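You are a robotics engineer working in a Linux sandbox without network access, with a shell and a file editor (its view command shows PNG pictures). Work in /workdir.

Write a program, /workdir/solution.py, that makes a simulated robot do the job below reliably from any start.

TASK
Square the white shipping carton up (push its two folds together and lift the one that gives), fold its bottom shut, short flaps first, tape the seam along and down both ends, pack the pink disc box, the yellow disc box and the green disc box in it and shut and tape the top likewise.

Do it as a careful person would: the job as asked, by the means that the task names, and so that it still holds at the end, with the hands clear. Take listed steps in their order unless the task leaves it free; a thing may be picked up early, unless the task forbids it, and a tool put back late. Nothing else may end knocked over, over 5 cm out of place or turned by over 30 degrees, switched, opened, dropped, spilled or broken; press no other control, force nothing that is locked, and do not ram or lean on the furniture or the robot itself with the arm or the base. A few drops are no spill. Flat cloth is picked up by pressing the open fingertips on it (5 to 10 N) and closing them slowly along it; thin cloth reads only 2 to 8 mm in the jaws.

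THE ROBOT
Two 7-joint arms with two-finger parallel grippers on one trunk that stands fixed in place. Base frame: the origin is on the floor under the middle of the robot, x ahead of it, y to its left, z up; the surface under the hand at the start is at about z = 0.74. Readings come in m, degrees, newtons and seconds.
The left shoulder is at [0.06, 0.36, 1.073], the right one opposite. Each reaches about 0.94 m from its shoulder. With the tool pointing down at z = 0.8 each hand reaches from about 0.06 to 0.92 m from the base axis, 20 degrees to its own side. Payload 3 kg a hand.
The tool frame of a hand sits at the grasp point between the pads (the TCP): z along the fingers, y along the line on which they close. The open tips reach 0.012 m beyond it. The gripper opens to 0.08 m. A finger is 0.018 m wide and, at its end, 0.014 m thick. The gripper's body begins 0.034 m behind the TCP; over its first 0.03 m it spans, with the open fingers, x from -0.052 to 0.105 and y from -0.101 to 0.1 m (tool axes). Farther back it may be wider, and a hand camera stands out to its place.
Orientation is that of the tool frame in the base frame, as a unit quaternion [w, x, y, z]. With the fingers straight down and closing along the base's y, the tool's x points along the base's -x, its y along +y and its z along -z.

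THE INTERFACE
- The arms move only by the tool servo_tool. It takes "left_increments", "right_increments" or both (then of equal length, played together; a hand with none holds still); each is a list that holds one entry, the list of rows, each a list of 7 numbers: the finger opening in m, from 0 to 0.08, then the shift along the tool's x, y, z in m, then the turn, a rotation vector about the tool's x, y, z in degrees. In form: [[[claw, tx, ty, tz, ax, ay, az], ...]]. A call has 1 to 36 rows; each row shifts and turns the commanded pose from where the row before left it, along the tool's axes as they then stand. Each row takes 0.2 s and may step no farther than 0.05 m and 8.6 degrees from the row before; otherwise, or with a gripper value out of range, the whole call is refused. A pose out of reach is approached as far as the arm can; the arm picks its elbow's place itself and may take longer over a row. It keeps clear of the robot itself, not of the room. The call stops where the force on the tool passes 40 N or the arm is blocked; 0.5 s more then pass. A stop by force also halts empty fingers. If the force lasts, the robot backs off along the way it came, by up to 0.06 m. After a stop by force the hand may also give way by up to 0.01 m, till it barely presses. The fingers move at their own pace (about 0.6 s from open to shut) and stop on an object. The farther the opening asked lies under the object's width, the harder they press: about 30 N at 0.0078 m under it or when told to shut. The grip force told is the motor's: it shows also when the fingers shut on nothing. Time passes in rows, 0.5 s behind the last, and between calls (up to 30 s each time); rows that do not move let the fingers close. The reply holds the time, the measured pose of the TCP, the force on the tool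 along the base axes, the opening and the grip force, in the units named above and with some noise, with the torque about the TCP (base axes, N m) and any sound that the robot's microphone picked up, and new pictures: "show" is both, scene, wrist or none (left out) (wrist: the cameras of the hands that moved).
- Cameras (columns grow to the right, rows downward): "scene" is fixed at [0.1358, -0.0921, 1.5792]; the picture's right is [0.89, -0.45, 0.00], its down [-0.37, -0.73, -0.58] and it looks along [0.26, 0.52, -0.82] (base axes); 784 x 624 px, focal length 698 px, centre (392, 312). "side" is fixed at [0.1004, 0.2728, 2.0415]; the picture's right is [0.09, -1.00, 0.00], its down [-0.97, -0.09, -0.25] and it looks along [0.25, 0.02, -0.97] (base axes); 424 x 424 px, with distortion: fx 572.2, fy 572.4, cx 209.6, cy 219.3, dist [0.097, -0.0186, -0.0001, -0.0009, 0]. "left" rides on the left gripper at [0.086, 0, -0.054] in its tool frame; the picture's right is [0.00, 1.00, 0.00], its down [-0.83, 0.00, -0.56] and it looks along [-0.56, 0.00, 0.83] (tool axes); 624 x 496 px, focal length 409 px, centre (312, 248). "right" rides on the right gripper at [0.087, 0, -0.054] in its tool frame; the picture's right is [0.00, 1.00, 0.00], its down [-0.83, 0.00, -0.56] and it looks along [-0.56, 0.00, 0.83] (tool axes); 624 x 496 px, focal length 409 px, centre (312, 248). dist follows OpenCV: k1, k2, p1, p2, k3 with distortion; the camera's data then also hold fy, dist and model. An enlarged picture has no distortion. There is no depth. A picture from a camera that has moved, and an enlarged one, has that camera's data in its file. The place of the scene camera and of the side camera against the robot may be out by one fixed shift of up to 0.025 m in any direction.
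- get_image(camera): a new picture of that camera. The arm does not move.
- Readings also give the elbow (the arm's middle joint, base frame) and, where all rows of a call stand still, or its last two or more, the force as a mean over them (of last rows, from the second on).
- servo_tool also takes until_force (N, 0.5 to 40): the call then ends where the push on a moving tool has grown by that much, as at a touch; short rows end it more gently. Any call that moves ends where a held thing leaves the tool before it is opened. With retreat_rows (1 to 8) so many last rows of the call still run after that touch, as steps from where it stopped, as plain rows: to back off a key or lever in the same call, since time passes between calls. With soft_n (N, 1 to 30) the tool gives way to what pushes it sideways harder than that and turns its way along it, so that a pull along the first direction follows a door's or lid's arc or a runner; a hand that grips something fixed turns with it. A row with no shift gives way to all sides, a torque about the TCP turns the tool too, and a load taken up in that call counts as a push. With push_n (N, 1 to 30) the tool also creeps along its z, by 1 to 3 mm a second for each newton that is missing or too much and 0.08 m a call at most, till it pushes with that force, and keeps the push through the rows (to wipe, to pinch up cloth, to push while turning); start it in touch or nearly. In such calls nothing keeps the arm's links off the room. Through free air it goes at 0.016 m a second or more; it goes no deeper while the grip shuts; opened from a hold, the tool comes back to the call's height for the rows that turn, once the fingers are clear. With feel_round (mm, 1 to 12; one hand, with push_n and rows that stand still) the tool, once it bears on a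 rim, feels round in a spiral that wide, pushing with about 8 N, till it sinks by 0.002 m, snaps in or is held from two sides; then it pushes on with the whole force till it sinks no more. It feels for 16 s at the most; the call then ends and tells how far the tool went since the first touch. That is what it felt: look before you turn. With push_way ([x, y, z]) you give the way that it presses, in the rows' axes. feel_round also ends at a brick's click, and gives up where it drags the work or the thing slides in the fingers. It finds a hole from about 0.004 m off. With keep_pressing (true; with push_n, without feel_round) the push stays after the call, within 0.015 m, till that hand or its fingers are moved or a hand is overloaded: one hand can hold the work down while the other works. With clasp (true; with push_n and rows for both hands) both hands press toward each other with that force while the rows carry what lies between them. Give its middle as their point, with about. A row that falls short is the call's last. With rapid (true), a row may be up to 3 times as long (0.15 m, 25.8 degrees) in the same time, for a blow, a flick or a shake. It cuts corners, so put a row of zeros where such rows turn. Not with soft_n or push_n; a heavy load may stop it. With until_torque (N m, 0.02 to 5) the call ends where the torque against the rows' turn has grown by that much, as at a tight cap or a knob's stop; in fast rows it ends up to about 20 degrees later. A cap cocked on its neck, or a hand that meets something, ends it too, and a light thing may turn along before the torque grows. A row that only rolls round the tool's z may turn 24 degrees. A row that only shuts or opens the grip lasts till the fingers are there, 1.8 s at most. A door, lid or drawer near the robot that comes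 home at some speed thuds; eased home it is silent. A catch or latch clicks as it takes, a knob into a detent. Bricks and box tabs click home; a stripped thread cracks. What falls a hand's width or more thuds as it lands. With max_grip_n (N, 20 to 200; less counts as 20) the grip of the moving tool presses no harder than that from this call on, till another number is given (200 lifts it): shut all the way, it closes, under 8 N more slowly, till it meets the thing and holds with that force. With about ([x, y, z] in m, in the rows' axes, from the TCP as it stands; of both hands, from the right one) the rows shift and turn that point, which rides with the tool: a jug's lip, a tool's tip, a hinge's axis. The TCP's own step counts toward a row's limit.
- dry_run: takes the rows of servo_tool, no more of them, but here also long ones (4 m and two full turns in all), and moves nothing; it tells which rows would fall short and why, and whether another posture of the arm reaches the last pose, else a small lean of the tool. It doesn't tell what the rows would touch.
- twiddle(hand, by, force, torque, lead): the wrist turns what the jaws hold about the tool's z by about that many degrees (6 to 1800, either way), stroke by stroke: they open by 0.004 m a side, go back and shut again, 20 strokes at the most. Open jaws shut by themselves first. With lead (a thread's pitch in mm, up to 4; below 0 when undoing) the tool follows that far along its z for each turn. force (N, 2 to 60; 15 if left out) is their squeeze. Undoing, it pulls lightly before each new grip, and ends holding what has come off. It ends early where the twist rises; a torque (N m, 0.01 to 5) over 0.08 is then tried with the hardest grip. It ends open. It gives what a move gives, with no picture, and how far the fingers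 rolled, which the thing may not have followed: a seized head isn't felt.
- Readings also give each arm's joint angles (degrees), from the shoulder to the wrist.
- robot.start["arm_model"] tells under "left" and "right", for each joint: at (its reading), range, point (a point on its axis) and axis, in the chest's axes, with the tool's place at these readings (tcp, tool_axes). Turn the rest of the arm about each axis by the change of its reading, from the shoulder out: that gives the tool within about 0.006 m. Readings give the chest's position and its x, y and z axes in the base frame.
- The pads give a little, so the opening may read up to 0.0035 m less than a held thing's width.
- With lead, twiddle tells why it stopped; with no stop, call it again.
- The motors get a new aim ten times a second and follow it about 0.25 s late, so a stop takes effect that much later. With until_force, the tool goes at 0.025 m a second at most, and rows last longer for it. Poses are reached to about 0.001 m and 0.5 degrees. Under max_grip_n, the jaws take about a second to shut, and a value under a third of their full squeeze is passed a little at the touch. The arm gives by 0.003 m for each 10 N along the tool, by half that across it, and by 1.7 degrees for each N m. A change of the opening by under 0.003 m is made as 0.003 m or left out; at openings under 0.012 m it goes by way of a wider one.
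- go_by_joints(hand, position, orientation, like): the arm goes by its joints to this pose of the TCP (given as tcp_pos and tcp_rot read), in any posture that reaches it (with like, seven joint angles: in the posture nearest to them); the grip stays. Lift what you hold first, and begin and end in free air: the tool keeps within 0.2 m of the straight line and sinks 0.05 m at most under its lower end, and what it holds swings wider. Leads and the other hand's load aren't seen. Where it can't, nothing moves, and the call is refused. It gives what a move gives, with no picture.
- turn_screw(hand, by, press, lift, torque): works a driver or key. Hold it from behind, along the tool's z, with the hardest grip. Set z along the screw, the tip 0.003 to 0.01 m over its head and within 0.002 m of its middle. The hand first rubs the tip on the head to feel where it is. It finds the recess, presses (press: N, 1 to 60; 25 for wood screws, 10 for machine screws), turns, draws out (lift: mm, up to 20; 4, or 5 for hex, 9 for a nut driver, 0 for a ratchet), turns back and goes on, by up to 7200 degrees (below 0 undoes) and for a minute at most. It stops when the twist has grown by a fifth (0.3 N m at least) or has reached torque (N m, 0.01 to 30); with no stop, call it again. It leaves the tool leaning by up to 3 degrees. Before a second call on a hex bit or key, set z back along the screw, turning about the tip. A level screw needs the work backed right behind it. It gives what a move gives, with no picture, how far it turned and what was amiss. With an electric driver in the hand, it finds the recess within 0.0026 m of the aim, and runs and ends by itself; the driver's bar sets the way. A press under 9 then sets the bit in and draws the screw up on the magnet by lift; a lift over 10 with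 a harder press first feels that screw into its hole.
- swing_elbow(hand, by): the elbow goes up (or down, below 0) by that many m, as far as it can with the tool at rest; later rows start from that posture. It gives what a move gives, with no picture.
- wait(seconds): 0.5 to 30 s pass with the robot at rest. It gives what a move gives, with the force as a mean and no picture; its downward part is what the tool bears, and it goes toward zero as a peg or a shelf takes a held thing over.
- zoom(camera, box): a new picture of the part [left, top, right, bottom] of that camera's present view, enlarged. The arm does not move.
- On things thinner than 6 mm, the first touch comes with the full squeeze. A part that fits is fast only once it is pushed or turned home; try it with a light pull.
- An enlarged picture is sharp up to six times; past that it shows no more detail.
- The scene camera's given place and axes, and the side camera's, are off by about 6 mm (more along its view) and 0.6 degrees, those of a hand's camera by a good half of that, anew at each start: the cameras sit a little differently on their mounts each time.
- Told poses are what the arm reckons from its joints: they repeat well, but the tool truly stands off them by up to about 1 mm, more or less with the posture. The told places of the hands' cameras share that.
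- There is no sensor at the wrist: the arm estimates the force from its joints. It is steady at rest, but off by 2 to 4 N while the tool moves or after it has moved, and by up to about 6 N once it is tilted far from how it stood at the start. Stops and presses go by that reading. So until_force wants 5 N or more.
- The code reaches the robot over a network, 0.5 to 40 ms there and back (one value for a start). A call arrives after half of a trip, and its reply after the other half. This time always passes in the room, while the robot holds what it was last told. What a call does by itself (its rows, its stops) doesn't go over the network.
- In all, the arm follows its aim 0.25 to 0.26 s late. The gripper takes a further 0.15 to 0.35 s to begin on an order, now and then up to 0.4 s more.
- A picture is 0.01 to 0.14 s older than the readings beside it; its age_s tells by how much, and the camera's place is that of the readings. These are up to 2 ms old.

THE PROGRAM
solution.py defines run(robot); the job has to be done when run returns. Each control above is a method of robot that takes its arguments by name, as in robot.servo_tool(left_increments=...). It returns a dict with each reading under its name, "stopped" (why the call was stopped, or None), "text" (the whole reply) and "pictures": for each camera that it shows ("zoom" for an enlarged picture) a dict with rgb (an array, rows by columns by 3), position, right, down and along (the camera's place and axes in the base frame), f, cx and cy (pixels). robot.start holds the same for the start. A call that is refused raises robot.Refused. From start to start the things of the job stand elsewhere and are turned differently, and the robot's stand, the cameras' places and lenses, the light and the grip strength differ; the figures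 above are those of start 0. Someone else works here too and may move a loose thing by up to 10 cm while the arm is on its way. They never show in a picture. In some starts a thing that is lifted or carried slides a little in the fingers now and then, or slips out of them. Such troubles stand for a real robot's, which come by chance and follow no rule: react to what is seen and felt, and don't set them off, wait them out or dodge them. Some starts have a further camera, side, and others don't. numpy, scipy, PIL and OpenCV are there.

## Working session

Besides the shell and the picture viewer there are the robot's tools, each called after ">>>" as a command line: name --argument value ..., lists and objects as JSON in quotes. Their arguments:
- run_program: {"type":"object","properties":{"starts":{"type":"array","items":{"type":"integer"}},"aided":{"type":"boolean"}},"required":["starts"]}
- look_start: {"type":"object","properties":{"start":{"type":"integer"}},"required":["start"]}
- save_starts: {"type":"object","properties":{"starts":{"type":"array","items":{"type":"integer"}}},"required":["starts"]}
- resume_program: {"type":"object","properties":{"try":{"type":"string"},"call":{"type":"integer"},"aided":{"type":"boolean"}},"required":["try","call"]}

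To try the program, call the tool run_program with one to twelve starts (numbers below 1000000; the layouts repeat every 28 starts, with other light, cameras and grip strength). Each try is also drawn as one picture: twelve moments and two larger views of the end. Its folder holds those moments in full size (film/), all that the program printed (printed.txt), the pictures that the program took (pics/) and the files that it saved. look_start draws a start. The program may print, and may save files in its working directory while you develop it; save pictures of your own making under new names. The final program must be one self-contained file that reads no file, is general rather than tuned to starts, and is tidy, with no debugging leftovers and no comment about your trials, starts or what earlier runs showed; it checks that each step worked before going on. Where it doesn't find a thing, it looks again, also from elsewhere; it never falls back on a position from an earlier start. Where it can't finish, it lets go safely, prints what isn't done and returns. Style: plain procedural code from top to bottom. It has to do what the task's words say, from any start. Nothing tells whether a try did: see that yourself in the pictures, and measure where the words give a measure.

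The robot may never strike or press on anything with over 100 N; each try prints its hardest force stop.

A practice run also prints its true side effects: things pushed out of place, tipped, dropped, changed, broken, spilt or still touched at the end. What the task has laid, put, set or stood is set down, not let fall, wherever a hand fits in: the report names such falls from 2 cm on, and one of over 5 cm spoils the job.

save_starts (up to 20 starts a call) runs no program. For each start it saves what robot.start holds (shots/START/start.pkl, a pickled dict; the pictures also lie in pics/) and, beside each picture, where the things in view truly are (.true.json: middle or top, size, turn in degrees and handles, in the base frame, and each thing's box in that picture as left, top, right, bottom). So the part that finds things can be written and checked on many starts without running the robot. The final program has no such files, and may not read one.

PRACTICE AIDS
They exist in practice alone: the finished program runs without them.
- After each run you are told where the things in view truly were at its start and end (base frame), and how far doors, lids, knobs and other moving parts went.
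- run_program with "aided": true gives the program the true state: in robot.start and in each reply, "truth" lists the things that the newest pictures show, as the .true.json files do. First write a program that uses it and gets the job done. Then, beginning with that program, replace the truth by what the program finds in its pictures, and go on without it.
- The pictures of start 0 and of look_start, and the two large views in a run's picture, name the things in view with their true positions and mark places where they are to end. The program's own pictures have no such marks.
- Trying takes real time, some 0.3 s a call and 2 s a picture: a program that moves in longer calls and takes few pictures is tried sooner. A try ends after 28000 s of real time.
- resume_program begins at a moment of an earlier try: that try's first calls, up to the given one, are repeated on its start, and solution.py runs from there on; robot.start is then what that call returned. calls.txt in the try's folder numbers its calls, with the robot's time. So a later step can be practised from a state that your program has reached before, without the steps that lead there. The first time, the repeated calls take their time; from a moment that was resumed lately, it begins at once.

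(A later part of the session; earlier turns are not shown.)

```bash
cd /workdir; cat src/job.py
```

```text
# ---------------------------------------------------------------- taking hold and letting go

def grip(hand, least, most, what):
    if not least < set_jaws(hand, 0.0) < most:
        raise Snag('the %s does not sit in the hand' % what)


def withdraw(hand, opening, by=0.05):
    set_jaws(hand, opening)
    S['held'].pop(hand, None)
    work(**{hand: backed(S[hand], by)}, step=0.01)


def put_back(hand):
    """Sets what the hand holds down where it was taken."""
    home = S['held'][hand]
    if np.linalg.norm((S[hand][0] - home[0])[:2]) > 0.01:
        reach(hand, [home])
    if not servo(**{hand: raised(home, 0.03)}, step=0.012):
        servo(**{hand: raised(home, -0.004)}, step=0.003, until_force=6)
    pause(1)
    note('down', hand)  # dev
    if 'gun place' in S and jaws(hand) > 0.015:
        S['at']['tape gun'] = S.pop('gun place')
    withdraw(hand, float(np.clip(jaws(hand) + 0.02, 0.05, 0.08)))


def let_go():
    """Sets down what the hands hold, and takes them up. A hand that holds the carton down is the last to leave."""
    pause(1)
    for hand in HANDS:
        sync(hand)
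        if jaws(hand) < 0.015:
            S['held'].pop(hand, None)
    for hand in list(S['held']):
        servo(**{hand: above(hand, S[hand])}, step=0.01)
    for hand in HANDS:
        if hand not in S['held'] and S[hand][2] == 0:
            if jaws(hand) > 0.0012:
                servo(**{hand: shifted(hand, -0.04 * Z)}, step=0.004, until_force=6)
            servo(**{hand: S[hand][:2] + (min(jaws(hand) + 0.015, 0.08),)}, hold=3)
        servo(**{hand: shifted(hand, 0.015 * (Z - S[hand][1][:, 2]))}, step=0.005)
    for hand in HANDS:
        servo(**{hand: above(hand, S[hand])}, step=0.015)
    for hand in list(S['held']):
        put_back(hand)


# ---------------------------------------------------------------- making room

def carried_along(pose, start, end):
    """Where a hand's pose goes if it rides on a thing that goes from start to end."""
    turn = rot(Z, end[2] - start[2])
    return placed(0 * Z, end) + turn @ (pose[0] - placed(0 * Z, start)), turn @ pose[1], pose[2]


def lower_onto(name, hand, grasp, peek=None):
    """Makes the grasp true by where the hand sees the thing from nearby, and feels its way to it:
    along the fingers, or straight down if it has looked from another pose."""
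    move(**{hand: peek or backed(grasp, PEEK)}, step=0.025)
    seen = seen_again(name, hand)
    if seen is None:
        raise Snag('the %s is not where it was' % name)
    grasp, S['at'][name] = carried_along(grasp, S['at'][name], seen), seen
    for aside in (0, 0.0025, -0.0025, 0.005, -0.005):
        tried = moved(grasp, aside * grasp[1][:, 1])
        hover = raised(tried, 0.045) if peek else backed(tried, 0.033)
        move(**{hand: hover}, step=0.015)
        servo(**{hand: tried}, step=0.005, until_force=7)
        if np.linalg.norm(S[hand][0] - tried[0]) < 0.007:
            return
        print('     !! felt', I(measured(hand)[0] * 1e3))  # dev
        work(**{hand: hover}, step=0.008)
    raise Snag('the fingers do not get round the %s' % name)


def drag(hand, path):
    """Open fingertips press on a thing and take it along the path."""
    move(**{hand: raised(path[0], 0.012)}, step=0.02)
    free = force(hand)[2]
    for depth in np.arange(0.003, 0.014, 0.002):
        work(**{hand: raised(path[0], -depth)}, step=0.005, hold=2)
        if force(hand)[2] - free > 8:
            break
    work(**{hand: [raised(pose, -depth) for pose in path]}, step=0.007, turn=3, hold=2)
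    work(**{hand: shifted(hand, 0.03 * Z)}, step=0.01)


def shift_box(name, kept_clear):
    """Slides a box to a place where it is in nobody's way and easy to grasp."""
    def go(_):
        options = [(goal, [backed(hold, PEEK), hold, carried_along(hold, box, goal)]) for box, hold in itertools.islice(sliding_holds(name), 5)
                   for goal in itertools.islice(free_places(name, box, hold, kept_clear), 0, 12, 6)]
        return options[reach(hand, *(path for _, path in options))]

    hand = S['lead']
    goal, (peek, hold, there) = approach(name, go, hand)
    print('   shift', name, I(S['at'][name] * (1e3, 1e3, 1)), I(goal * (1e3, 1e3, 1)), 'askew %d' % wrap(azimuth(hold[1][:, 0]) - S['at'][name][2], 180))  # dev
    if name in COLOURS:
        lower_onto(name, hand, hold)
        grip(hand, 0.027, 0.078, name + ' box')
        there = there[:2] + (0.0,)
        work(**{hand: [raised(S[hand], 0.003), raised(there, 0.003), there]}, step=0.006, turn=4)
        withdraw(hand, hold[2])
    else:
        move(**{hand: peek}, step=0.025)
        drag(hand, [hold, there])
    S['at'][name] = goal


def drag_flat_carton(goal, gain):
    """Open fingertips press on the carton's middle and take it along. They turn farther than it is to turn, as it lags."""
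    def go(flat):
        route = drag_route(flat, goal)
        print('   route', *[I(at * (1e3, 1e3, 1)) for at in route])  # dev
        return reach_either([(hand, [tip_at(placed(0.012 * Z, at), frame(-Z, heading(flat[2] + turn + gain * (at[2] - flat[2]))), 0.08)
                                     for at in route]) for hand in HANDS[::-1] for turn in (90, 270)])

    drag(*approach('flat carton', go, *HANDS))
    see_carton('flat carton', goal)


def lay_out():
    """Chooses where to work, clears that place of boxes, fetches far ones while the way is free, and brings the flat carton there."""
    S['work'] = choose_work_place()
    print('   work', I(S['work'] * (1e3, 1e3, 1)), S['dbg'])  # dev
    goal = choose_flat_place(carton(), S['work'])
    print('   flat', I(goal * (1e3, 1e3, 1)), S['dbg'])  # dev
    needed = np.vstack([work_sweep(S['work']), flat_sweep(goal)])
    for colour in COLOURS:
        if room(needed, [colour]) < 0.014 or beyond_reach(S['at'][colour]) > 0.07 and any(sliding_holds(colour)):
            find_again(colour, True)
            shift_box(colour, needed)
            find_again(colour, True)
    gain = 1.1
    for _ in range(6):
        if same_place(carton(), goal, 0.012, 5):
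            return
        asked = wrap(goal[2] - carton()[2])
        drag_flat_carton(goal, gain)
        if abs(asked) > 8:
            gain = np.clip(gain / max(1 - wrap(goal[2] - carton()[2]) / asked, 0.1), 1, 2)
    raise Snag('the flat carton does not come to its place')


# ---------------------------------------------------------------- squaring the carton up and turning it over

def square_up():
    """Pushes the folds together and lifts them, well past square, as the card springs back. Leaves it on a short wall."""
    def go(flat):
        wide = [raised(pose, 0.012) for pose in fold_poses(flat, 2, 0, -0.024, 0)]
        reach_both([[first] + path[::5] for first, path in zip(wide, fold_paths(flat, OPENING))])
        return flat, wide

    flat, wide = approach('flat carton', go, *HANDS)
    opening, aside = fold_paths(flat, OPENING), heading(flat[2] + 90)
    move(*wide, step=0.02)
    work(*(raised(path[0], 0.004) for path in opening), step=0.004)
    work(opening[0][0], opening[1][0], step=0.001)
    work(*opening, hold=2)
    pause(30)
    pause(15)
    work(*fold_paths(flat, EASING))
    work(shifted('left', 0.03 * (Z + aside)), shifted('right', 0.03 * Z - 0.02 * aside), step=0.006)


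def is_squared():
    return see_carton('lying sleeve', lying_pose(carton()))


def stand_up(shut):
    """Pinches a long flap of the lying carton, and stands the carton at the work place with that end on top."""
    hand, (before, pinch, *swing, off) = approach(S['form'], lambda lying: reach_either(standing_paths(lying, S['work'], shut)), *HANDS)
    print('   stand', hand, round(90 - np.degrees(np.arccos(-pinch[1][2, 2]))))  # dev
    move(**{hand: before})
    work(**{hand: pinch}, step=0.01)
    grip(hand, 0.0012, 0.006, 'flap')
    work(**{hand: swing}, step=0.008, turn=4, hold=2)
    set_jaws(hand, 0.04)
    work(**{hand: off}, step=0.01)


def stands(shut):
    return see_carton(standing_form(shut), opened(S['work'], 0 if shut else 5))


def standing_form(shut):
    return 'standing carton' if shut else 'standing sleeve'


def tip_over():
    """Takes the carton between both hands and lays it on its far end, with its mouth toward the robot."""
    pose, place = carton(), lying_place(S['work'])
    coming = clasping_paths(pose)
    reach_both([first + path[::3] for first, path in zip(coming, tipping_paths(pose, place, 0))])
    work(*coming, step=0.01, until_force=10)
    work(*clasp_poses(pose, pose, 0, 0, -0.008), step=0.008, hold=3)
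    free = force('left') - force('right')
    for press in np.arange(0.002, 0.013, 0.0015):
        work(*clasp_poses(pose, pose, 0, 0, press), step=0.004, hold=3)
        if (force('left') - force('right') - free) @ heading(pose[2] + 90) > 22:
            break
    else:
        raise Snag('the carton is not between the hands')
    work(*tipping_paths(pose, place, press), step=0.006, turn=3, hold=2)
    work(*clasp_poses(pose, place, 90, 0, -0.025), step=0.006)


def lies():
    return see_carton('lying carton', opened(lying_place(S['work'])))


# ---------------------------------------------------------------- folding the flaps

SHORT_FLAPS, LONG_FLAPS = [4, 5], [6, 7]


def fold_short_flaps(packed):
    """Folds both at once, so that the carton stays where it is, and holds them past level till the creases have set."""
    def go(pose):
        far, near = (short_flap_path(pose, packed, end, 100 if packed else 105) for end in (1, -1))
        options = [led(far, near), led(near, far)]
        return options[reach_both(*([path[::5] for path in paths] for paths in options))]

    left, right = approach(S['form'], go, *HANDS)
    move(left[0], right[0], step=0.02)
    work(left, right)
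    note('shorts', 'left', 'right')  # dev
    pause(20)
    work(left[:8:-1], right[:8:-1])


def short_flaps_folded(packed):
    see_carton(S['form'], np.r_[carton()[:4], 62, 62, carton()[LONG_FLAPS]], *SHORT_FLAPS)
    return carton()[SHORT_FLAPS].min() > 35


def fold_long_flaps(packed):
    """The lead hand keeps the short flaps down till the first long flap lies on them, and then folds the second."""
    def go(pose):
        keeping, second, first = long_flap_paths(pose, packed)
        reach_both(led(keeping[:1] + keeping + [second[0], second[-1]], first[:1] + first[-1:] * 5))
        return keeping, second, first, heading(pose[2] + 90)

    keeping, second, first, aside = approach(S['form'], go, *HANDS)
    move(*led(raised(keeping[0], 0.056), first[0]), step=0.02)
    work(*led(keeping[0], None), step=0.006, hold=2)
    work(*led(None, first), step=0.004)
    note('A', 'left', 'right')  # dev
    work(*led(keeping[1:] + second[:1], None), step=0.02)
    work(*led(second, None), step=0.004)
    work(*led(raised(second[-1], -0.0035), raised(first[-1], -0.0035)), hold=2)
    note('longs', 'left', 'right')  # dev
    pause(20)
    work(*led(second[:-7:-1], first[:-7:-1]), step=0.01)
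    work(shifted('left', 0.02 * (Z + aside)), shifted('right', 0.02 * (Z - aside)), step=0.01)


def long_flaps_folded(packed):
    see_carton(S['form'], opened(carton(), 0, 80, 50), *LONG_FLAPS)
    return carton()[LONG_FLAPS].min() > 30


def spread_long_flaps():
    """Bends both long flaps outward, so that the hand can go down to the rim between them."""
    def go(pose):
        paths = spreading_paths(pose)
        reach_both([path[::5] for path in paths])
        return paths

    paths = approach(S['form'], go, *HANDS)
    move(*(raised(path[0], 0.03) for path in paths), step=0.02)
    work(*paths, step=0.006, hold=10)
    work(*([path[4], path[3], raised(path[3], 0.06)] for path in paths), step=0.01)


def long_flaps_spread():
    see_carton(S['form'], opened(carton(), 0, 0, -58), *LONG_FLAPS)
    return carton()[LONG_FLAPS].max() < -40


# ---------------------------------------------------------------- taping

def roll(top, ahead, *keys):
    """Takes the roller through these places (way, height, lean). Gives what was heard."""
    before = len(S['heard'])
    work(right=[rolling(top, ahead, *key) for key in keys], step=0.004, turn=3, hold=3)
    S['log'] += ' %s:%s%s' % (I(np.array(keys[-1][:2]) * 1e3).replace('-', ''), I([force('right') @ ahead] if abs(keys[-1][0]) > 0.1 else [force('right')[2]]), ('g%d' % (jaws('right') * 1e4 % 100) if jaws('right') > 0.022 else '') + ''.join(w[0].upper() for w in S['heard'][before:]))  # dev
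    if not 0.018 < jaws('right') < 0.03:
        raise Snag('the tape gun does not sit in the hand')
    return S['heard'][before:]


def tape_is_cut():
    return [sound for sound in S['heard'] if sound in ('rip', 'snap')][-1:] == ['snap']


def press_on(top, ahead, key, inward, free):
    """Takes the roller to a place, and inward from there till tape is heard to come off or it presses hard. Gives that place."""
    key, inward = np.array(key), np.array(inward)
    for _ in range(16):
        if 'rip' in roll(top, ahead, key) or (force('right') - free[0]) @ (inward[0] * ahead - inward[1] * Z) > 8 \
                or jaws('right') > free[1] + 0.001:
            return key
        key[:2] += 0.0015 * inward
    raise Snag('the roller does not meet the carton')


def tape_wall(top, ahead, way, heights, lean):
    roll(top, ahead, (way, heights[0], lean))
    free, inward = (force('right'), jaws('right')), -np.sign(way)
    for height in heights:
        way = press_on(top, ahead, (way, height, lean), (inward, 0), free)[0]
    return way


def run_tape(top, ahead, holding):
    """Up the far end, along the seam and down the near end, where tipping the gun back cuts the tape."""
    S['log'] = '   '  # dev
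    move(right=[rolling(top, ahead, -0.13, 0.03, 5), rolling(top, ahead, -0.126, DOWN, 5)], step=0.01)
    way = tape_wall(top, ahead, -0.119, WALL_HEIGHTS[::-1], 5)
    roll(top, ahead, (way - 0.004, 0.005, 5), (way, 0.016, 5), (-0.094, 0.016, 3))
    free = force('right'), jaws('right')
    height = press_on(top, ahead, (-0.094, 0.0135, 3), (0, -1), free)[1] - 0.001
    for way in (-0.078, -0.055, -0.03, 0, 0.03, 0.06, 0.094):
        roll(top, ahead, (way, height, np.interp(way, (-0.094, 0, 0.094), (3, -18, 34))))
        height += np.clip(0.0002 * (force('right')[2] - free[0][2] - 8), -0.001, 0.002)
        if way == 0:
            work(left=holding[1:5], step=0.02)
            work(left=holding[5], step=0.004, hold=2)
    roll(top, ahead, (0.103, height + 0.002, 42), (0.114, 0.01, 56), (0.121, 0.002, 70))
    way = tape_wall(top, ahead, 0.119, WALL_HEIGHTS, 76)
    for lean in range(44, 11, -4):
        if tape_is_cut() or 'snap' in roll(top, ahead, (way + 0.001, DOWN, lean)):
            break
    print(S.pop('log'))  # dev
    work(right=[rolling(top, ahead, 0.135, DOWN + 0.008, lean), rolling(top, ahead, 0.145, 0.06, lean)], step=0.012)


def take_gun(grasp):
    """Takes the gun by the handle with a finger against the roll, which keeps it from turning in the hand."""
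    lower_onto('tape gun', 'right', grasp, moved(grasp, 0.11 * Z + 0.05 * heading(S['at']['tape gun'][2])))
    work(right=shifted('right', 0.011 * heading(S['at']['tape gun'][2])), step=0.002, hold=1)
    grip('right', 0.019, 0.025, 'tape gun')
    S['held']['right'] = carried_along(S['right'], S['at']['tape gun'], S.setdefault('gun place', S['at']['tape gun']))
    work(right=raised(S['right'], 0.02), step=0.005)
    gun_check()  # dev
    work(right=raised(S['right'], 0.25), step=0.012)


def tape_seam(packed):
    def go(pose):
        top, ahead, left = site(pose, rim_height(packed) + 0.0015)
        grasp, holding = gun_grasp(S['at']['tape gun']), holding_path(pose, packed)
        beside = [rolling(top - 0.03 * left, ahead, 0, 0.07, -5), rolling(top - 0.17 * left, ahead, -0.11, 0.06, 5)]
        reach_both((holding[:1] * 5 + holding + holding[-1:] * 7,
                    [grasp, raised(grasp, 0.27), beside[1]] + taping_path(pose, packed) + beside + [raised(grasp, 0.27)]))
        return top, ahead, grasp, holding, beside

    find_again('tape gun')
    top, ahead, grasp, holding, beside = approach(S['form'], go, 'left')
    move(left=raised(holding[0], 0.06))
    work(left=holding[0], step=0.005, hold=2)
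    take_gun(grasp)
    move(right=beside[1], step=0.02, turn=4)
    run_tape(top, ahead, holding)
    work(left=raised(holding[-1], 0.06), step=0.01)
    work(right=beside + [raised(S['held']['right'], 0.27)], step=0.02, turn=4)
    put_back('right')


def return_gun():
    """Takes the gun back to its place if it has slipped from the hand."""
    def go(gun):
        grasp = gun_grasp(gun)
        make_way('right', [grasp])
        lifted = above('right', grasp)
        reach('right', [grasp, lifted, carried_along(lifted, gun, S['gun place'])])
        return grasp

    if 'gun place' in S and not same_place(find_again('tape gun'), S['gun place'], 0.02, 12):
        take_gun(approach('tape gun', go, 'right'))
        put_back('right')
    S.pop('gun place', None)


def shows_tape(views, points):
    tones = [lookup(view['tone'], project(view, points)) for view in views]
    print('     tape', [round(float(np.mean(tone[:, :2].sum(1) > 0.5)), 2) for tone in tones])  # dev
    return any(np.mean(tone[:, :2].sum(1) > 0.5) > 0.85 for tone in tones)


def is_taped(packed):
    """There is tape along the seam, as low as the flaps lie when they are flat, and down each end that a hand can look at."""
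    see_carton(S['form'], opened(carton(), 0, 90, 90))
    views, top = S['views'], rim_height(packed) + 0.001
    pose = refine(views, SHAPES[S['form']], opened(carton(), 0, 90, 90), (6, 4, 3))
    if not shows_tape(views, placed(lattice(np.linspace(-0.095, 0.095, 20), (-0.008, 0.008), [top]), pose)):
        return False
    S['at'][S['form']] = pose
    for end in (-1, 1):
        points = placed(lattice([end * (LENGTH + 0.001)], (-0.008, 0, 0.008), top - np.linspace(0.008, 0.028, 5)), pose)
        if end > 0 or not shows_tape(views, points):
            closer = look_at(points.mean(0), -end * heading(pose[2]), 62, 0.36)
            if closer and not shows_tape(closer, points):
                return False
    return True


# ---------------------------------------------------------------- packing

def right_box(name):
    """Stands a fallen box up again."""
    def go(_):
        options = righting_paths(name)
        return options[reach(hand, *([backed(path[0], PEEK)] + path for _, path in options))]

    hand = S['lead']
    goal, (grasp, *swing) = approach(name, go, hand)
    print('   shift: right', name, I(S['at'][name] * (1e3, 1e3, 1)), I(goal * (1e3, 1e3, 1)))  # dev
    lower_onto(name, hand, grasp)
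    grip(hand, 0.072, 0.078, name + ' box')
    S['held'][hand] = S[hand]
    work(**{hand: swing[:-1]}, step=0.012, turn=5)
    S['held'][hand], S['at'][name] = swing[-1], goal
    put_back(hand)


def pack(colour):
    """Takes a box by its faces, a little off its middle, and stands it in the carton."""
    def go(box):
        grasps = [grasp for _, grasp in easy_grasps(colour, box)]
        whole_ways = [[grasp, above(hand, grasp), above(hand, put), put] for grasp in grasps]
        return grasps[reach(hand, *whole_ways, *([grasp] for grasp in grasps)) % len(grasps)]

    hand = S['lead']
    for _ in range(6):
        name = find_box(colour)
        if name == colour and easy_grasps(name, S['at'][name]):
            break
        if name != colour and righting_paths(name):
            right_box(name)
        else:
            shift_box(name, placed(slab(0.15, 0.15, 0.04), carton()))
    else:
        raise Snag('the %s box cannot be taken' % colour)
    put = slot_pose(carton(), S['slots'][0])
    lower_onto(colour, hand, approach(colour, go, hand))
    grip(hand, 0.028, 0.035, colour + ' box')
    S['held'][hand] = S[hand]
    work(**{hand: above(hand, S[hand])}, step=0.015)
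    reach(hand, [put])
    move(**{hand: raised(put, 0.17)}, step=0.02)
    if seen_again(S['form'], HANDS[hand == 'left']) is None:
        put = slot_pose(find_again(S['form']), S['slots'][0])
        move(**{hand: raised(put, 0.17)}, step=0.02, turn=6)
    servo(**{hand: put}, step=0.006, until_force=8)
    S['slots'] = S['slots'][1:] + S['slots'][:1]
    note('in', hand)  # dev
    if S[hand][0][2] > put[0][2] + 0.025:
        raise Snag('the %s box does not go in' % colour)
    withdraw(hand, 0.037, 0.11)


def shows_inside(views, colour):
    points = placed(slab(LENGTH - 0.02, WIDTH - 0.015, 0.08), carton())
    print('     inside', [round(float(np.mean(likeness(lookup(view['tone'], project(view, points)), colour) > 0.4)), 2) for view in views])  # dev
    return any(np.mean(likeness(lookup(view['tone'], project(view, points)), colour) > 0.4) > 0.03 for view in views)


def is_packed(colour):
    see_carton(S['form'], carton())
    if not (shows_inside(S['views'], colour) or shows_inside(look_at(placed(0.05 * Z, carton()), heading(carton()[2]), 80), colour)):
        return False
    S['at'] = {name: pose for name, pose in S['at'].items() if colour not in name}
    return True


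# ---------------------------------------------------------------- the job

STEPS = [('look the table over', survey, None), ('bring the flat carton within reach', lay_out, None),
         ('square the carton up', square_up, is_squared), ('stand it bottom up', stand_up, stands, False),
         ('fold the short bottom flaps', fold_short_flaps, short_flaps_folded, False),
         ('fold the long bottom flaps', fold_long_flaps, long_flaps_folded, False),
         ('tape the bottom', tape_seam, is_taped, False), ('put the tape gun back', return_gun, None),
         ('lay the carton down', tip_over, lies), ('stand it upright', stand_up, stands, True),
         ('spread the long top flaps', spread_long_flaps, long_flaps_spread),
         *[('pack the %s box' % colour, pack, is_packed, colour) for colour in COLOURS],
         ('fold the short top flaps', fold_short_flaps, short_flaps_folded, True),
         ('fold the long top flaps', fold_long_flaps, long_flaps_folded, True),
         ('tape the top', tape_seam, is_taped, True), ('put the tape gun back', return_gun, None)]


def carry_out(words, action, check, *arguments):
    """Does a step, and again if it has not worked. Tells whether it is done."""
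    if not mark(words): return False  # dev
    for _ in range(4):
        try:
            try:
                action(*arguments)
            except (Snag, S['robot'].Refused) as snag:
                print('Trouble while trying to %s: %s.' % (words, snag))
                trouble()  # dev
                let_go()
                if check is None:
                    continue
            if check is None or check(*arguments):
                return True
            print('It has not worked to %s.' % words)
        except (Snag, S['robot'].Refused) as snag:
            print('Cannot go on: %s.' % snag)
            return False
    return False


def run(robot):
    begin(robot)
    to_do = list(STEPS)
    RESUMING(robot, to_do)  # dev
    try:
        while to_do and carry_out(*to_do[0]):
            del to_do[0]
    except Exception as error:
        print('Cannot go on: %r.' % error)
        CRASHED()  # dev
    try:
        if to_do:
            let_go()
        if 'work' in S:
            park(*HANDS)
    except (Snag, robot.Refused) as snag:
        print('The hands stay where they are: %s.' % snag)
    print('Not done: %s.' % '; '.join(words for words, *_ in to_do) if to_do else 'The carton is packed and taped.')
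```

```bash
cd /workdir; cat src/paths.py src/find.py
```

```text
# ---------------------------------------------------------------- the hands' paths, for a carton that lies or stands at a pose

def smooth(keys, steps):
    """The rows of keys, with so many put between them that no column changes by more than its step."""
    keys, rows = np.array(keys, float), []
    for a, b in zip(keys, keys[1:]):
        count = max(1, int(np.ceil((np.abs(b - a) / steps).max())))
        rows += [a + (b - a) * (i + 1) / count for i in range(count)]
    return [keys[0]] + rows


def site(pose, height=0.0):
    """The point so high over a pose, and the ways ahead and to the left there."""
    return placed(height * Z, pose), heading(pose[2]), heading(pose[2] + 90)


def if_far(allowance):
    """An allowance that is made only where the work is far from the left arm."""
    return allowance * (S['lead'] == 'right')


def rim_height(packed):
    return DEPTH + (0.001 if packed else FLAP)


def fold_poses(flat, opened, lean, squeeze, shift):
    """Both hands on the folds, the sleeve opened and its lower long wall leaning by so many degrees on the edge that stays down."""
    middle, _, left = site(flat)
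    apex = middle + (shift - 0.03) * left
    first = apex + (0.2 * cos(lean) - squeeze / 2) * left + (0.2 * sin(lean) + 0.0047) * Z
    second = apex - (0.14 * cos(opened - lean) - squeeze / 2) * left + (0.14 * sin(opened - lean) + 0.003) * Z
    return (tip_at(first, frame(leaning(-left, max(0, opened - lean - 22)), -left), 0.04, (0.009, 0, 0.0085)),
            tip_at(second, frame(leaning(left, min(0.55 * lean, 30, 20 + (opened - lean) / 2)), -left), 0.04, (-0.009, 0, 0.005)))


def fold_paths(flat, keys, steps=(4, 3, 0.0033, 0.01)):
    return [list(path) for path in zip(*(fold_poses(flat, *key) for key in smooth(keys, steps)))]


OPENING = [(2, 0, -0.02, 0), (2, 0, 0.017, 0), (6, 0, 0.021, 0), (12, 0, 0.019, 0), (20, 0, 0.016, 0), (45, 25, 0.01, 0),
           (90, 53, 0.004, 0.02), (128, 68, 0.003, 0.04)]
EASING = [OPENING[-1], (105, 72, 0.002, 0.1), (85, 72, 0, 0.12), (75, 70, -0.004, 0.12)]


def standing_path(lying, place, shut, pitch):
    """A hand pinches the lying carton's right long flap, and turns it up about its middle on the way to its place.
    The steeper it points down, the lower it takes the flap, to stay clear of the short flap on top.
    Hanging from that flap, a skewed sleeve sags nearly square."""
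    middle, ahead, left = site(lying, LENGTH * cos(lying[3]))
    up = rot(ahead, -lying[3]) @ Z
    pinch = middle - WIDTH * left + np.interp(pitch, (25, 45), (0.062, 0.035)) * up - (DEPTH / 2 + FLAP - 0.018) * ahead
    grip = frame(ahead * cos(pitch) - up * sin(pitch), up)

    def carried(share, height):
        turn = rot(Z, wrap(place[2] - lying[2]) * share) @ rot(left, 90 * share) @ rot(ahead, lying[3] * share)
        centre = middle + (placed(0.75 * WIDTH * sin(lying[3]) * X, place) - middle) * share
        return np.array([*centre[:2], TABLE + height]) + turn @ (pinch - middle), turn @ grip, 0.0

    def lowest(share):
        return LENGTH * cos(90 * share) + (rim_height(shut) - DEPTH / 2) * sin(90 * share)

    swing = [carried(0, lowest(0) + 0.025)] + [carried(s, lowest(s) + 0.025) for s in np.linspace(0.1, 1, 10)]
    return [(pinch - 0.05 * ahead, grip, 0.06), (pinch, grip, 0.06)] + swing + [carried(1, lowest(1)), carried(1, lowest(1) + 0.05)[:2] + (0.04,)]


def standing_paths(lying, place, shut):
    return [(hand, standing_path(lying, place, shut, pitch)) for hand in HANDS[::-1] for pitch in (25, 35, 45)]


def short_flap_path(pose, packed, end, deepest):
    """Shut fingers behind the short flap at an end. The hand is turned so that its camera misses the long flap."""
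    rim, ahead, _ = site(pose, rim_height(packed) - 0.0035)
    inward, path = -end * ahead, []
    aside = SIDE[S['lead']] * np.cross(inward, Z)
    for angle in range(-20, deepest + 1, 5):
        axes = rot(np.cross(inward, Z), 15 + 15 * np.clip(angle / 90, 0, 1)) @ frame(-Z, aside * cos(24) - inward * sin(24))
        flap, behind = sin(angle) * inward + cos(angle) * Z, sin(angle) * Z - cos(angle) * inward
        path.append(tip_at(rim - LENGTH * inward + 0.05 * flap + 0.016 * behind + 0.01 * aside, axes, 0.0, (0, 0, 0.003)))
    return path


LONG_FLAP_WAY = [(0, 0.0695), (0.0176, 0.0657), (0.0338, 0.0585), (0.0467, 0.0467), (0.051, 0.032), (0.05, 0.018), (0.048, 0.0085)]
SPREAD_FLAP_WAY = [(-0.09, 0.032), (-0.055, 0.032), (-0.035, 0.048), (-0.016, 0.062)]
SPREADING_WAY = [(0.017, 0.052), (0, 0.051), (-0.02, 0.045), (-0.035, 0.031), (-0.045, 0.01), (-0.045, -0.014)]


def long_flap_paths(pose, packed):
    """The lead hand's pose on the short flaps with its way from there, its way over its long flap, and the other hand's."""
    rim, _, left = site(pose, rim_height(packed))
    way, own = (SPREAD_FLAP_WAY if packed else [(-0.03, 0.069)]) + LONG_FLAP_WAY, SIDE[S['lead']] * left
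    first, second = ([tip_at(rim + (WIDTH - inward) * out + height * Z, frame(leaning(-out, 45), out), 0.08)
                      for inward, height in way] for out in (-own, own))
    keeping = tip_at(rim + 0.038 * own - 0.006 * Z, frame(-Z, own), 0.08)
    return [keeping, raised(keeping, 0.1), raised(second[0], 0.11 - way[0][1])], second, first


def spreading_paths(pose):
    rim, _, left = site(pose, rim_height(True))
    return [[tip_at(rim + (WIDTH - inward) * out + height * Z, frame(leaning(-out, 15 + if_far(10)), out), 0.0)
             for inward, height in SPREADING_WAY] for out in (left, -left)]


ROLLER = np.array([0.141, -0.0505, 0.029])
GRIP = np.array([-0.031, -0.0185, 0.032]), frame(leaning(X, -12), -X)
WALL_HEIGHTS = (-0.008, -0.025, -0.04)
DOWN = WALL_HEIGHTS[-1]


def gun_grasp(gun):
    return placed(GRIP[0] - 0.008 * X, gun), rot(Z, gun[2]) @ GRIP[1], 0.046


def rolling(top, ahead, way, height, lean):
    """The hand pose that puts the roller's axle so far toward the seam's near end and so high over it, the gun leaning that way."""
    right = np.cross(ahead, Z)
    axes = rot(right, lean) @ np.column_stack([-Z, ahead, right])
    return top - way * ahead + height * Z + axes @ (GRIP[0] - ROLLER), axes @ GRIP[1], 0.0


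def taping_path(pose, packed):
    """The right hand's way in outline, in step with holding_path."""
    top, ahead, _ = site(pose, rim_height(packed) + 0.0015)
    keys = [(-0.13, DOWN, 5), (-0.1, 0.01, 5)] + [(0, 0.01, -18)] * 6
    return [rolling(top, ahead, *key) for key in keys + [(0.1, 0.01, 36), (0.12, -0.01, 76), (0.115, DOWN, 76), (0.115, DOWN, 30)]]


def holding_path(pose, packed):
    """The left hand presses astride the seam at its near end, and later, out of the gun's way, beside the tape."""
    top, ahead, left = site(pose, rim_height(packed) - 0.0025)
    near = tip_at(top - 0.075 * ahead + if_far(20) * 0.00015 * Z, frame(leaning(ahead, if_far(20)), -ahead), 0.045)
    side = tip_at(top + 0.03 * ahead + 0.052 * left, frame(leaning(-left, 40), left), 0.05, (0.009, 0, 0.012))
    return [near, raised(near, 0.06), (near[0] + 0.08 * Z + 0.17 * left + 0.02 * ahead, near[1], 0.05),
            (side[0] + 0.08 * Z + 0.08 * left,) + side[1:], raised(side, 0.02), side]


def clasp_poses(pose, place, tilt, lift, press):
    """Both hands with the edge of a pad on a long wall, as only the pads grip card; their other fingers are over the shut end.
    The carton is tilted toward its far end by so many degrees, and as far on its way to the place."""
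    at = np.array(pose[:3]) + np.r_[np.subtract(place[:2], pose[:2]), wrap(place[2] - pose[2])] * tilt / 90
    middle, ahead, left = site(at, (DEPTH / 2 + FLAP) * cos(tilt) + (LENGTH + 0.0015) * sin(tilt) + lift)
    point, wrist = (rot(left, tilt) @ v for v in (0.022 * Z - 0.015 * ahead, sin(50) * Z - cos(50) * ahead))
    poses = []
    for inward in (-left, left):
        R = frame(inward * cos(33) - wrist * sin(33), np.cross(wrist, left))
        poses.append(tip_at(middle + point + (press - WIDTH - 0.0015) * inward, R, 0.08, (0, -0.04 * np.sign(R[:, 1] @ wrist), 0.012)))
    return poses


def lying_place(work):
    return np.r_[placed(if_far(0.025 * Y - 0.015 * X), work)[:2], work[2] + if_far(18)]


def clasping_paths(pose):
    return [[moved(beside, 0.1 * Z + 0.05 * heading(pose[2])), beside] for beside in clasp_poses(pose, pose, 0, 0, -0.025)]


def tipping_paths(pose, place, press):
    keys = [(tilt, 0.006) for tilt in range(0, 91, 10)] + [(90, -0.001)]
    return [list(path) for path in zip(*(clasp_poses(pose, place, *key, press) for key in keys))]


SLOTS = [(0.036, 0.027), (0.036, -0.027), (-0.036, 0.027), (-0.036, -0.027)]
BOX_GRIP = 2 * BOX[2] - 0.005
PEEK = 0.06


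def slot_pose(pose, slot):
    """The left hand holds a box, a little off its middle, on the carton's floor, with its camera inside the flaps."""
    return placed(np.array([*slot, 0.0062 + BOX_GRIP]), pose), frame(-Z, -np.sign(slot[0]) * heading(pose[2])), 0.0


def box_grasp(box, askew=0, off=0.012, lean=0):
    way = heading(box[2] + askew)
    return placed(np.array([off, 0, BOX_GRIP]), box), frame(leaning(way, lean), way), 0.08 if askew else 0.056


def top_press(box, askew, lean):
    """Open fingertips on top of a lying box."""
    way = heading(box[2] + askew)
    return tip_at(placed(2 * LYING_BOX[2] * Z, box), frame(leaning(way, lean), way), 0.036, TIP - 0.009 * (lean > 0) * X)


def edge_grasp(box):
    """The hand leans back over an edge of a lying box, and takes it across its whole width."""
    return placed(np.array([-0.023, 0, 0.021]), box), frame(leaning(heading(box[2]), 45), heading(box[2])), 0.08


def righting_path(box, place):
    """That edge is turned to the top on the way to the place."""
    grasp, middle = edge_grasp(box), placed(LYING_BOX[2] * Z, box)

    def carried(share, height):
        turn = rot(Z, share * (place[2] - box[2])) @ rot(heading(box[2] + 90), 90 * share)
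        return placed(height * Z, box + share * (place - box)) + turn @ (grasp[0] - middle), turn @ grasp[1], 0.0

    return [grasp] + [carried(share, 0.13) for share in np.linspace(0, 1, 6)] + [carried(1, BOX[2])]


# ---------------------------------------------------------------- finding things

CLEAR = 0.42


def look(*cameras):
    return [prepare(camera, S['robot'].get_image(camera=camera)['pictures'][camera]) for camera in cameras or HANDS]


def look_at(target, way, slope=62, distance=0.42):
    """The views of a target, about along a way, from the hand on its side: none if that hand cannot get there."""
    hand = 'right' if (target - placed(0 * Z, S['work'])) @ heading(S['work'][2] + 90) < -0.05 else S['lead']
    paths = [[looking(target, rot(Z, turn) @ way, slope, distance)] for turn in (0, -25, 25, -50, 50)]
    try:
        make_way(hand, paths[0])
        reach(hand, *paths)
    except Snag:
        return []
    return look(hand)


def lookouts(guess, close=False):
    """Views from where the hands are, then from over the place where a thing should be, and from over each part of the table."""
    if not close:
        yield look()
    targets = [placed(np.array([0.25, -aside, 0]), S['at']['wall']) for aside in (0.45, 0.15, 0.75)]
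    for target in targets if guess is None else [placed(0.05 * Z, guess)] + targets:
        views = look_at(target, S['inward'])
        if views:
            yield views


def find(*guesses, sights=None):
    """Each guess is a name and a pose or None. Notes the pose of the one that is seen best, and gives its name and the views."""
    for views in sights or lookouts(guesses[0][1]):
        name, pose, _, share = max(((name,) + spot(name, guess, views) for name, guess in guesses), key=lambda fit: fit[2])
        judge(name, pose, share)  # dev
        if share > CLEAR:
            S['at'][name] = pose
            return name, views
    raise Snag('the %s is not found' % guesses[0][0])


def find_again(name, close=False):
    find((name, S['at'][name]), sights=lookouts(S['at'][name], close))
    return S['at'][name]


def find_box(colour):
    """Looks closely at a box, which may have fallen on its face. Gives the name that it then goes by."""
    names = (colour, 'lying ' + colour)
    guess = next(S['at'][name] for name in names if name in S['at'])
    found = find(*((name, guess) for name in names), sights=lookouts(guess, True))[0]
    S['at'].pop(names[found == colour], None)
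    return found


def note_table(pose):
    S['at']['wall'] = pose
    S.update(inward=heading(pose[2]), corner=placed(0 * Z, pose))
    S['wall'] = heading(pose[2] + 90), S['corner'] @ heading(pose[2] + 90) + 0.012


def survey():
    """Finds the table and all that stands on it, and how the hands' cameras sit on their mounts."""
    first = look(*HANDS, 'scene')
    table = find_table(first)
    if table is None:
        move(*(raised(S[hand], 0.05) for hand in HANDS))
        raise Snag('the table is not seen')
    note_table(table)
    S['work'] = np.r_[placed(np.array([0.2, -0.43, 0]), table)[:2], table[2]]
    S['lead'] = HANDS[int(S['work'][1] < -0.1)]
    park(*HANDS)
    views = look()
    seen = [(table_shape, refine(views + first[:2], table_shape, S['at']['wall'], (22, 14, 9, 6)))]
    seen += [(SHAPES[name], pose) for name in THINGS for pose, _, share in [spot(name, None, views)] if share > 0.3]
    note_table(calibrate(views + first[:2], seen)[0])
    print('   table', I(S['at']['wall'] * (1e3, 1e3, 1)))  # dev
    for name in THINGS:
        find((name, None), sights=itertools.chain([[mounted(view, S['mounts']) for view in views]], lookouts(None, True)))
    S.update(form='flat carton', slots=SLOTS, lane=S['wall'][1] - placed(0 * Z, S['at']['tape gun']) @ S['wall'][0])


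def carton():
    return S['at'][S['form']]


def see_carton(form, guess, *flaps):
    """Parks the hands, and tells whether the carton has taken this form, near the guess. Notes it, and the angles of these flaps."""
    park(*HANDS)
    before, (S['form'], views) = S['form'], find((form, guess), (S['form'], carton()))
    if S['form'] != before:
        del S['at'][before]
    if flaps:
        S['at'][S['form']] = fit_flaps(views, SHAPES[S['form']], carton(), flaps)
        print('     flaps', I(carton()[3:]))  # dev
    print('     truth', brief(S['T']))  # dev
    S['views'] = views
    return S['form'] == form


def same_place(pose, other, shift=0.008, turn=4):
    return np.linalg.norm(pose[:2] - other[:2]) < shift and abs(wrap(pose[2] - other[2], 180)) < turn


def seen_again(name, *hands):
    """A thing's pose as these hands see it now, if it is near where it was."""
    shape, views = SHAPES[name], look(*hands)
    tries = [refine(views, shape, S['at'][name], (first, 14, 9, 6, 4, 3)) for first in (14, 30)]
    pose = max(tries, key=lambda at: agreement(views, shape, at, 3))
    share = agreement(views, shape, pose, 3)[1]
    judge(name, pose, share, 'again')  # dev
    return pose if share > 0.4 and same_place(pose, S['at'][name], 0.012, 12) else None


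def approach(name, go, *hands):
    """go(pose) takes the hands over a thing. It is called anew if the thing has been moved meanwhile. Gives what go gives."""
    for _ in range(4):
        planned = S['at'][name]
        outcome, pose = go(planned), seen_again(name, *hands)
        if pose is not None and same_place(pose, planned):
            return outcome
        park(*hands)
        if same_place(find_again(name, name in BOXES), planned):
            return go(S['at'][name])
    raise Snag('the %s does not stay in its place' % name)
```

```bash
cd /workdir; cat src/room.py
```

```text
# ---------------------------------------------------------------- room on the table

def lattice(*ranges):
    return np.stack(np.meshgrid(*ranges, indexing='ij'), -1).reshape(-1, len(ranges))


def outline(half_x, half_y, *heights):
    points = lattice(*(np.linspace(-half, half, 2 + int(half / 0.008)) for half in (half_x, half_y)), heights)
    return points[(np.abs(points[:, 0]) == half_x) | (np.abs(points[:, 1]) == half_y)]


def slab(half_x, half_y, height):
    return lattice(*(np.linspace(-half, half, 2 + int(half / 0.012)) for half in (half_x, half_y)), [height])


HAND_BODY = np.vstack([outline(0.021, 0.102, -0.034, -0.09), lattice([-0.052], [-0.022, 0.022], [-0.045, -0.08]),
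                       lattice([0.075, 0.111], [-0.019, 0.019], [-0.05, -0.085]),
                       [0.055 * heading(a) - back * Z for a in range(0, 360, 45) for back in (0.15, 0.22, 0.29)]])
GUN_BODY = (np.array([HUB[:2] + 0.0545 * heading(a)[:2] for a in range(0, 360, 20)] + [(0.153, -0.05), (0.14, -0.063), (-0.153, -0.018)]))
GUN_BODY = (np.array([(x, y, z) for x, y in GUN_BODY for z in (0, 0.058)]) - GRIP[0]) @ GRIP[1]
# Blocks that hold each thing: middle and half sizes in its own axes, and how far it leans back.
BULK = {name: [((half[2] - 0.004) * Z, half, 0)] for name, half in BOXES.items()}
BULK['tape gun'] = [((0.0375, 0.0095, 0), (0.051, 0.051, 0.058), 0), ((-0.087, -0.018, 0), (0.067, 0.012, 0.046), 0),
                    ((0.115, -0.035, 0), (0.04, 0.028, 0.058), 0)]
BULK['leaflet'] = [((0.0445, 0, -0.0227), (0.05, 0.21, 0.297), 27)]
BULK['wall'] = [((0, 1.012, 0), (2, 1, 2), 0)]
BULK['flat carton'] = [((0, 0, 0), (0.12, 0.17, 0.012), 0)]
BULK['standing carton'] = [((0, 0, 0), (LENGTH, WIDTH, 0.17), 0), ((0, 0, 0.125), (LENGTH, WIDTH + 0.062, 0.018), 0)]


def hand_points(*poses, holding=np.zeros((0, 3))):
    points = []
    for place, axes, opening in poses:
        fingers = [(x, y * (opening / 2 + thick), z) for x in (-0.009, 0.009) for y in (-1, 1)
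                   for thick, z in ((0, 0.012), (0.014, 0.012), (0.02, -0.012), (0.025, -0.034))]
        points.append(place + np.vstack([fingers, HAND_BODY, holding]) @ axes.T)
    return np.vstack(points)


def room(points, names):
    """How near the points (the last axis but one) come to these things; below 0 if they reach into one."""
    least = np.full(points.shape[:-2], 1.0)
    for name in names:
        pose = S['at'][name]
        for middle, half, lean in BULK[name]:
            beyond = np.abs((points - placed(np.array(middle), pose)) @ (rot(Z, pose[2]) @ rot(Y, lean))) - half
            least = np.minimum(least, (np.linalg.norm(np.maximum(beyond, 0), axis=-1) + np.minimum(beyond.max(-1), 0)).min(-1))
    return least


def spread_over(points, poses):
    """Points that belong to the pose (0, 0, 0), at each of these poses."""
    turns = Rotation.from_rotvec(poses[:, 2:3] * Z, degrees=True).as_matrix()
    return points @ turns.transpose(0, 2, 1) + (poses * (1, 1, 0))[:, None]


def room_at(points, poses, names):
    return np.concatenate([room(spread_over(points, poses[k:k + 100]), names) for k in range(0, len(poses), 100)])


def crowding(points, poses, moving=np.inf):
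    """Grows where the points, put at the poses, come near the things on the table. A box costs no more than moving it."""
    points = points[np.unique(np.round(points / 0.008), axis=0, return_index=True)[1]]
    cost = 0
    S['gaps'] = []  # dev
    for name, height in [(colour, 0.11) for colour in COLOURS] + [('tape gun', 0.11), ('leaflet', 0.3)]:
        gap = room_at(points[points[:, 2] < TABLE + height], poses, [name])
        S['gaps'].append(gap)  # dev
        cost = cost + np.minimum(5 * shortfall(gap, 0.025) + 0.5 * shortfall(gap, 0.06), moving if name in COLOURS else np.inf)
    return cost


def overhang(points, poses):
    return 8 * shortfall(((spread_over(points, poses) - S['corner']) @ S['inward']).min(1), 0.025)


def least_strain(options):
    least = 20
    for option in options:
        least = min(least, strain(*option)) if least > 0.3 else least
    return least


def cheapest(poses, costs, paths):
    """The pose at which its cost and the strain of the moves there add up to the least. Each move is a choice of (hand, path).
    A pose that strains the arms tells against those near it."""
    feared, totals = np.zeros(len(poses)), {}
    while len(totals) < (40 if min(totals.values(), default=20) < 12 else 200):
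        k = np.argmin(costs + feared)
        if k in totals:
            break
        load = 0
        for options in paths(poses[k]):
            load += least_strain(options) if load < 20 else 0
        totals[k] = costs[k] + load
        feared = np.maximum(feared, min(load, 4) * (1 - np.linalg.norm((poses - poses[k]) / (0.06, 0.06, 20), axis=1)))
        feared[k] = max(feared[k], load)
    best = min(totals, key=totals.get)
    S['dbg'] = '%.1f+%.1f n=%d gaps %s' % (costs[best], totals[best] - costs[best], len(totals), I([g[best] * 1e3 for g in S['gaps']]))  # dev
    S['dbg'] += ' ' + ','.join('%.1f' % least_strain(p) for p in paths(poses[best]))  # dev
    if totals[best] - costs[best] >= 20:
        raise Snag('there is no place on the table where the hands can do this')
    return poses[best]


def table_poses(step, turns):
    ahead, left, turn = lattice(np.arange(0.06, 0.36, step), np.arange(-0.6, -0.28, step), turns).T
    places = S['corner'] + np.outer(ahead, S['inward']) + np.outer(left, np.cross(Z, S['inward']))
    return np.column_stack([places[:, :2], turn])


def work_sweep(pose):
    """Points of all that comes near the table while the carton that stands at a pose is worked on."""
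    points = [hand_points(*taping_path(pose, packed), holding=GUN_BODY) for packed in (False, True)]
    return np.vstack(points + [hand_points(*sum(tipping_paths(pose, lying_place(pose), -0.025), [])), hand_points(*short_flap_path(pose, True, 1, 100)[::4]),
                               hand_points(*sum(long_flap_paths(pose, True), [])), placed(slab(0.15, WIDTH + 0.01, 0.04), pose)])


def flat_sweep(flat):
    return np.vstack([hand_points(*sum(fold_paths(flat, OPENING + EASING, (12, 9, 0.02, 0.03)), [])), placed(slab(0.12, 0.17, 0.01), flat)])


def standing_moves(lying, place, shut):
    """The ways to stand a carton up that lies a little less handily than at this pose."""
    lying = np.r_[lying[:3] + (-0.01, 0.01, -4), lying[3:]]
    return [(hand, path[:-1:3] + path[-1:]) for hand, path in standing_paths(lying, place, shut)]


def choose_work_place():
    """Where the carton is to stand: on the table, with room for the hands and the gun, and within easy reach."""
    poses = table_poses(0.018, np.arange(-30, 31, 6))
    costs = 60 * ((poses[:, :2] - 0.52 * heading(13 - if_far(13))[:2]) ** 2).sum(1) + ((poses[:, 2] - 2 + if_far(20)) / 25) ** 2
    costs += crowding(work_sweep(np.zeros(3)), poses, 1.5) + overhang(outline(0.08, 0.06, 0), poses)
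    costs += np.minimum(overhang(outline(LENGTH, WIDTH, 0), poses), 3 - if_far(2))

    def paths(pose):
        near, far = pose + (-0.012, 0, -3), pose + (0.005, 0, 5)
        (keeping, second, _), holding = long_flap_paths(near, True), holding_path(far, False)
        tipping = [first + path[::3] for first, path in zip(clasping_paths(near), tipping_paths(near, lying_place(pose), 0))]
        folding = short_flap_path(far, False, 1, 105)
        moves = [('right', taping_path(near, True)), ('right', taping_path(far, True)), ('right', tipping[1]), ('left', tipping[0]),
                 ('left', holding_path(near, True)), ('left', holding), ('left', spreading_paths(far)[0][:1]),
                 (S['lead'], keeping + second[::9]), (S['lead'], folding[::12])]
        return [[option] for option in moves] + [standing_moves(opened(lying_place(pose)), pose, True)]
    return cheapest(poses, costs, paths)


def opened(pose, skew=0, short=0, long=0):
    return np.r_[pose[:3], skew, short, short, long, long]


def lying_pose(flat):
    """Where the carton that is squared up from this flat pose comes to lie."""
    return opened(np.r_[placed(0.048 * Y, flat)[:2], flat[2]], 16)


def choose_flat_place(flat, work):
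    """Where the flat carton is to lie, so that the hands get at its folds and can take it on to the work place."""
    poses = np.vstack([flat, table_poses(0.015, np.arange(-35, 26, 5))])
    costs = crowding(flat_sweep(np.zeros(3)), poses, 1.2) + overhang(outline(0.05, 0.15, 0), poses)
    costs += 40 * ((poses[:, :2] - work[:2]) ** 2).sum(1) + (wrap(poses[:, 2] - work[2]) / 28) ** 2 + (wrap(poses[:, 2] - flat[2]) / 90) ** 2
    costs[0] -= 1

    def paths(pose):
        folding = fold_paths(pose + (0.008, 0.008, 0), OPENING + EASING, (30, 30, 1, 1))
        return [standing_moves(lying_pose(pose), work, False)] + [[option] for option in zip(HANDS, folding)]
    return cheapest(poses, costs, paths)


def drag_route(start, goal):
    """The flat carton's poses on its way, by the place where it has the most room to turn."""
    turn, vias = wrap(goal[2] - start[2]), (start[:2] + goal[:2]) / 2 + lattice(*[np.arange(-0.15, 0.16, 0.025)] * 2)
    routes = np.array([[start, (*via, start[2] + first * turn), (*via, start[2] + second * turn), (*goal[:2], start[2] + turn)]
                       for via in vias for first, second in ((0.5, 0.5), (0, 0.5), (0.5, 1), (0, 1))])
    poses = np.concatenate([routes[:, :-1] + share * np.diff(routes, axis=1) for share in (0.25, 0.5, 0.75, 1)], 1)
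    costs = crowding(placed(outline(0.12, 0.17, 0.01), np.zeros(3)), poses.reshape(-1, 3)) + overhang(outline(0.04, 0.04, 0), poses.reshape(-1, 3))
    costs = costs.reshape(len(routes), -1)
    lengths = np.linalg.norm(np.diff(routes[..., :2], axis=1), axis=2).sum(1)
    return list(routes[np.argmin(costs.max(1) + costs.mean(1) + 8 * lengths)])


def other_things(name):
    return [other for other in S['at'] if other in BULK and other != name]


def beyond_reach(poses):
    """How much farther off they are than the lead hand reaches when it points straight down."""
    return np.maximum(np.linalg.norm(to_shoulder(S['lead'], poses), axis=-1) - 0.775, 0)


def hand_room(name, grasp):
    """How near the hand comes to other things on its way down to a box."""
    way = [grasp, backed(grasp, PEEK / 2)] + [raised(backed(grasp, PEEK), by) for by in (0, 0.025, 0.05, 0.08)]
    return room(hand_points(*way), other_things(name))


def wanted_grasps(name, box):
    """The grasps by which a standing box is packed or a lying one is stood up, each with the box's pose as the hand faces it."""
    grasp, ways = (box_grasp, (0, 180)) if name in COLOURS else (edge_grasp, (0, 90, 180, 270))
    return [(box + (0, 0, way), grasp(box + (0, 0, way))) for way in ways]


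def easy_grasps(name, box):
    return [(facing, grasp) for facing, grasp in wanted_grasps(name, box)
            if hand_room(name, grasp) > 0.012 and strain(S['lead'], [grasp]) < 12]


def sliding_holds(name):
    """The holds by which a box can be slid and that the hand has room for, the squarest first.
    Each comes after the pose that the box takes in it, as jaws that shut askew turn it."""
    box, leans = S['at'][name], np.arange(-45, 46, 15)
    if name in COLOURS:
        holds = [((abs(askew) + abs(lean)) / 15 + (off != 0.012) / 2, box + askew * Z, box_grasp(box + way * Z, askew, off, lean))
                 for way, askew, off, lean in lattice((0, 180), (0, -15, 15, -30, 30, -44, 44), (-0.012, 0, 0.012), leans)]
        holds += [(2.5 + abs(lean) / 15, box, box_grasp(box, across, 0, lean)) for across, lean in lattice((90, 270), np.arange(-60, 61, 15))]
    else:
        holds = [(lean / 15, box, top_press(box, askew, lean)) for askew, lean in lattice(np.arange(0, 360, 30), (0, 25, 40))]
    holds = [(cost + 3 * shortfall(gap, 0.02), at, hold) for cost, at, hold in holds for gap in [hand_room(name, hold)] if gap > 0.008]
    return ((at, hold) for _, at, hold in sorted(holds, key=lambda entry: entry[0]) if strain(S['lead'], [backed(hold, PEEK), hold]) < 12)


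def grasp_room(name, poses, others, turn=0):
    """The room for the best of the wanted grasps, if a box were at each of these poses."""
    return np.max([room_at(hand_points(grasp), poses, others) for _, grasp in wanted_grasps(name, turn * Z)], 0)


def free_places(name, box, hold, kept_clear):
    """Where a box that is held so can be slid to, out of the way of the points. Those at which it is easy to grasp come first."""
    half, others = BOXES[name], other_things(name)
    poses = box + lattice(*[np.arange(-0.16, 0.17, 0.02)] * 2, np.arange(-75, 76, 15))
    body = placed(outline(half[0], half[1] + 0.005, 0.01, 2 * half[2]), np.zeros(3))
    hand = (hand_points(hold) - placed(0 * Z, box)) @ rot(Z, box[2]) + TABLE * Z
    costs = 6 * np.linalg.norm(poses[:, :2] - box[:2], axis=1) + np.abs(poses[:, 2] - box[2]) / 90 + overhang(body, poses)
    costs += 4 * shortfall(cKDTree(kept_clear).query(spread_over(body, poses))[0].min(1), 0.04)
    costs += 2 * shortfall(room_at(body, poses, others), 0.035) + 3 * (beyond_reach(poses) > 0) + 30 * beyond_reach(poses)
    costs += 4 * shortfall(grasp_room(name, poses, others), 0.03)
    order, awkward = np.argsort(costs)[:300], []
    for k in order:
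        gaps = room_at(np.vstack([body, hand]), box + np.linspace(0, 1, 8)[:, None] * (poses[k] - box), others)
        if gaps.min() > min(gaps[0], 0.008) - 0.003:
            if costs[k] < costs[order[0]] + 1.5 and easy_grasps(name, poses[k]):
                yield poses[k]
            else:
                awkward.append(poses[k])
    yield from awkward


def righting_paths(name):
    """The ways to stand a lying box up that the hand has room for, each with the pose at which the box ends."""
    others, found = other_things(name), []
    release = hand_points(righting_path(0 * Z, 0 * Z)[-1][:2] + (0.08,))
    for box, _ in easy_grasps(name, S['at'][name]):
        places = box + lattice(*[np.arange(-0.16, 0.17, 0.04)] * 2, np.arange(-90, 91, 30))
        costs = 4 * np.linalg.norm(places[:, :2] - box[:2], axis=1) + np.abs(places[:, 2] - box[2]) / 120
        costs += overhang(outline(0.06, 0.06, 0), places) + 6 * shortfall(room_at(release, places, others), 0.03)
        costs += 2 * shortfall(grasp_room(COLOURS[0], places, others, 90), 0.04)
        for k in np.argsort(costs)[:60:6]:
            path = righting_path(box, places[k])
            if room(hand_points(*path[1:], holding=lattice((-0.04, 0.04), (-0.038, 0.038), (0, 0.05))), others) > 0.012:
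                found.append((costs[k], places[k] + (0, 0, 90), path))
    return [entry[1:] for entry in sorted(found, key=lambda entry: entry[0])]
```

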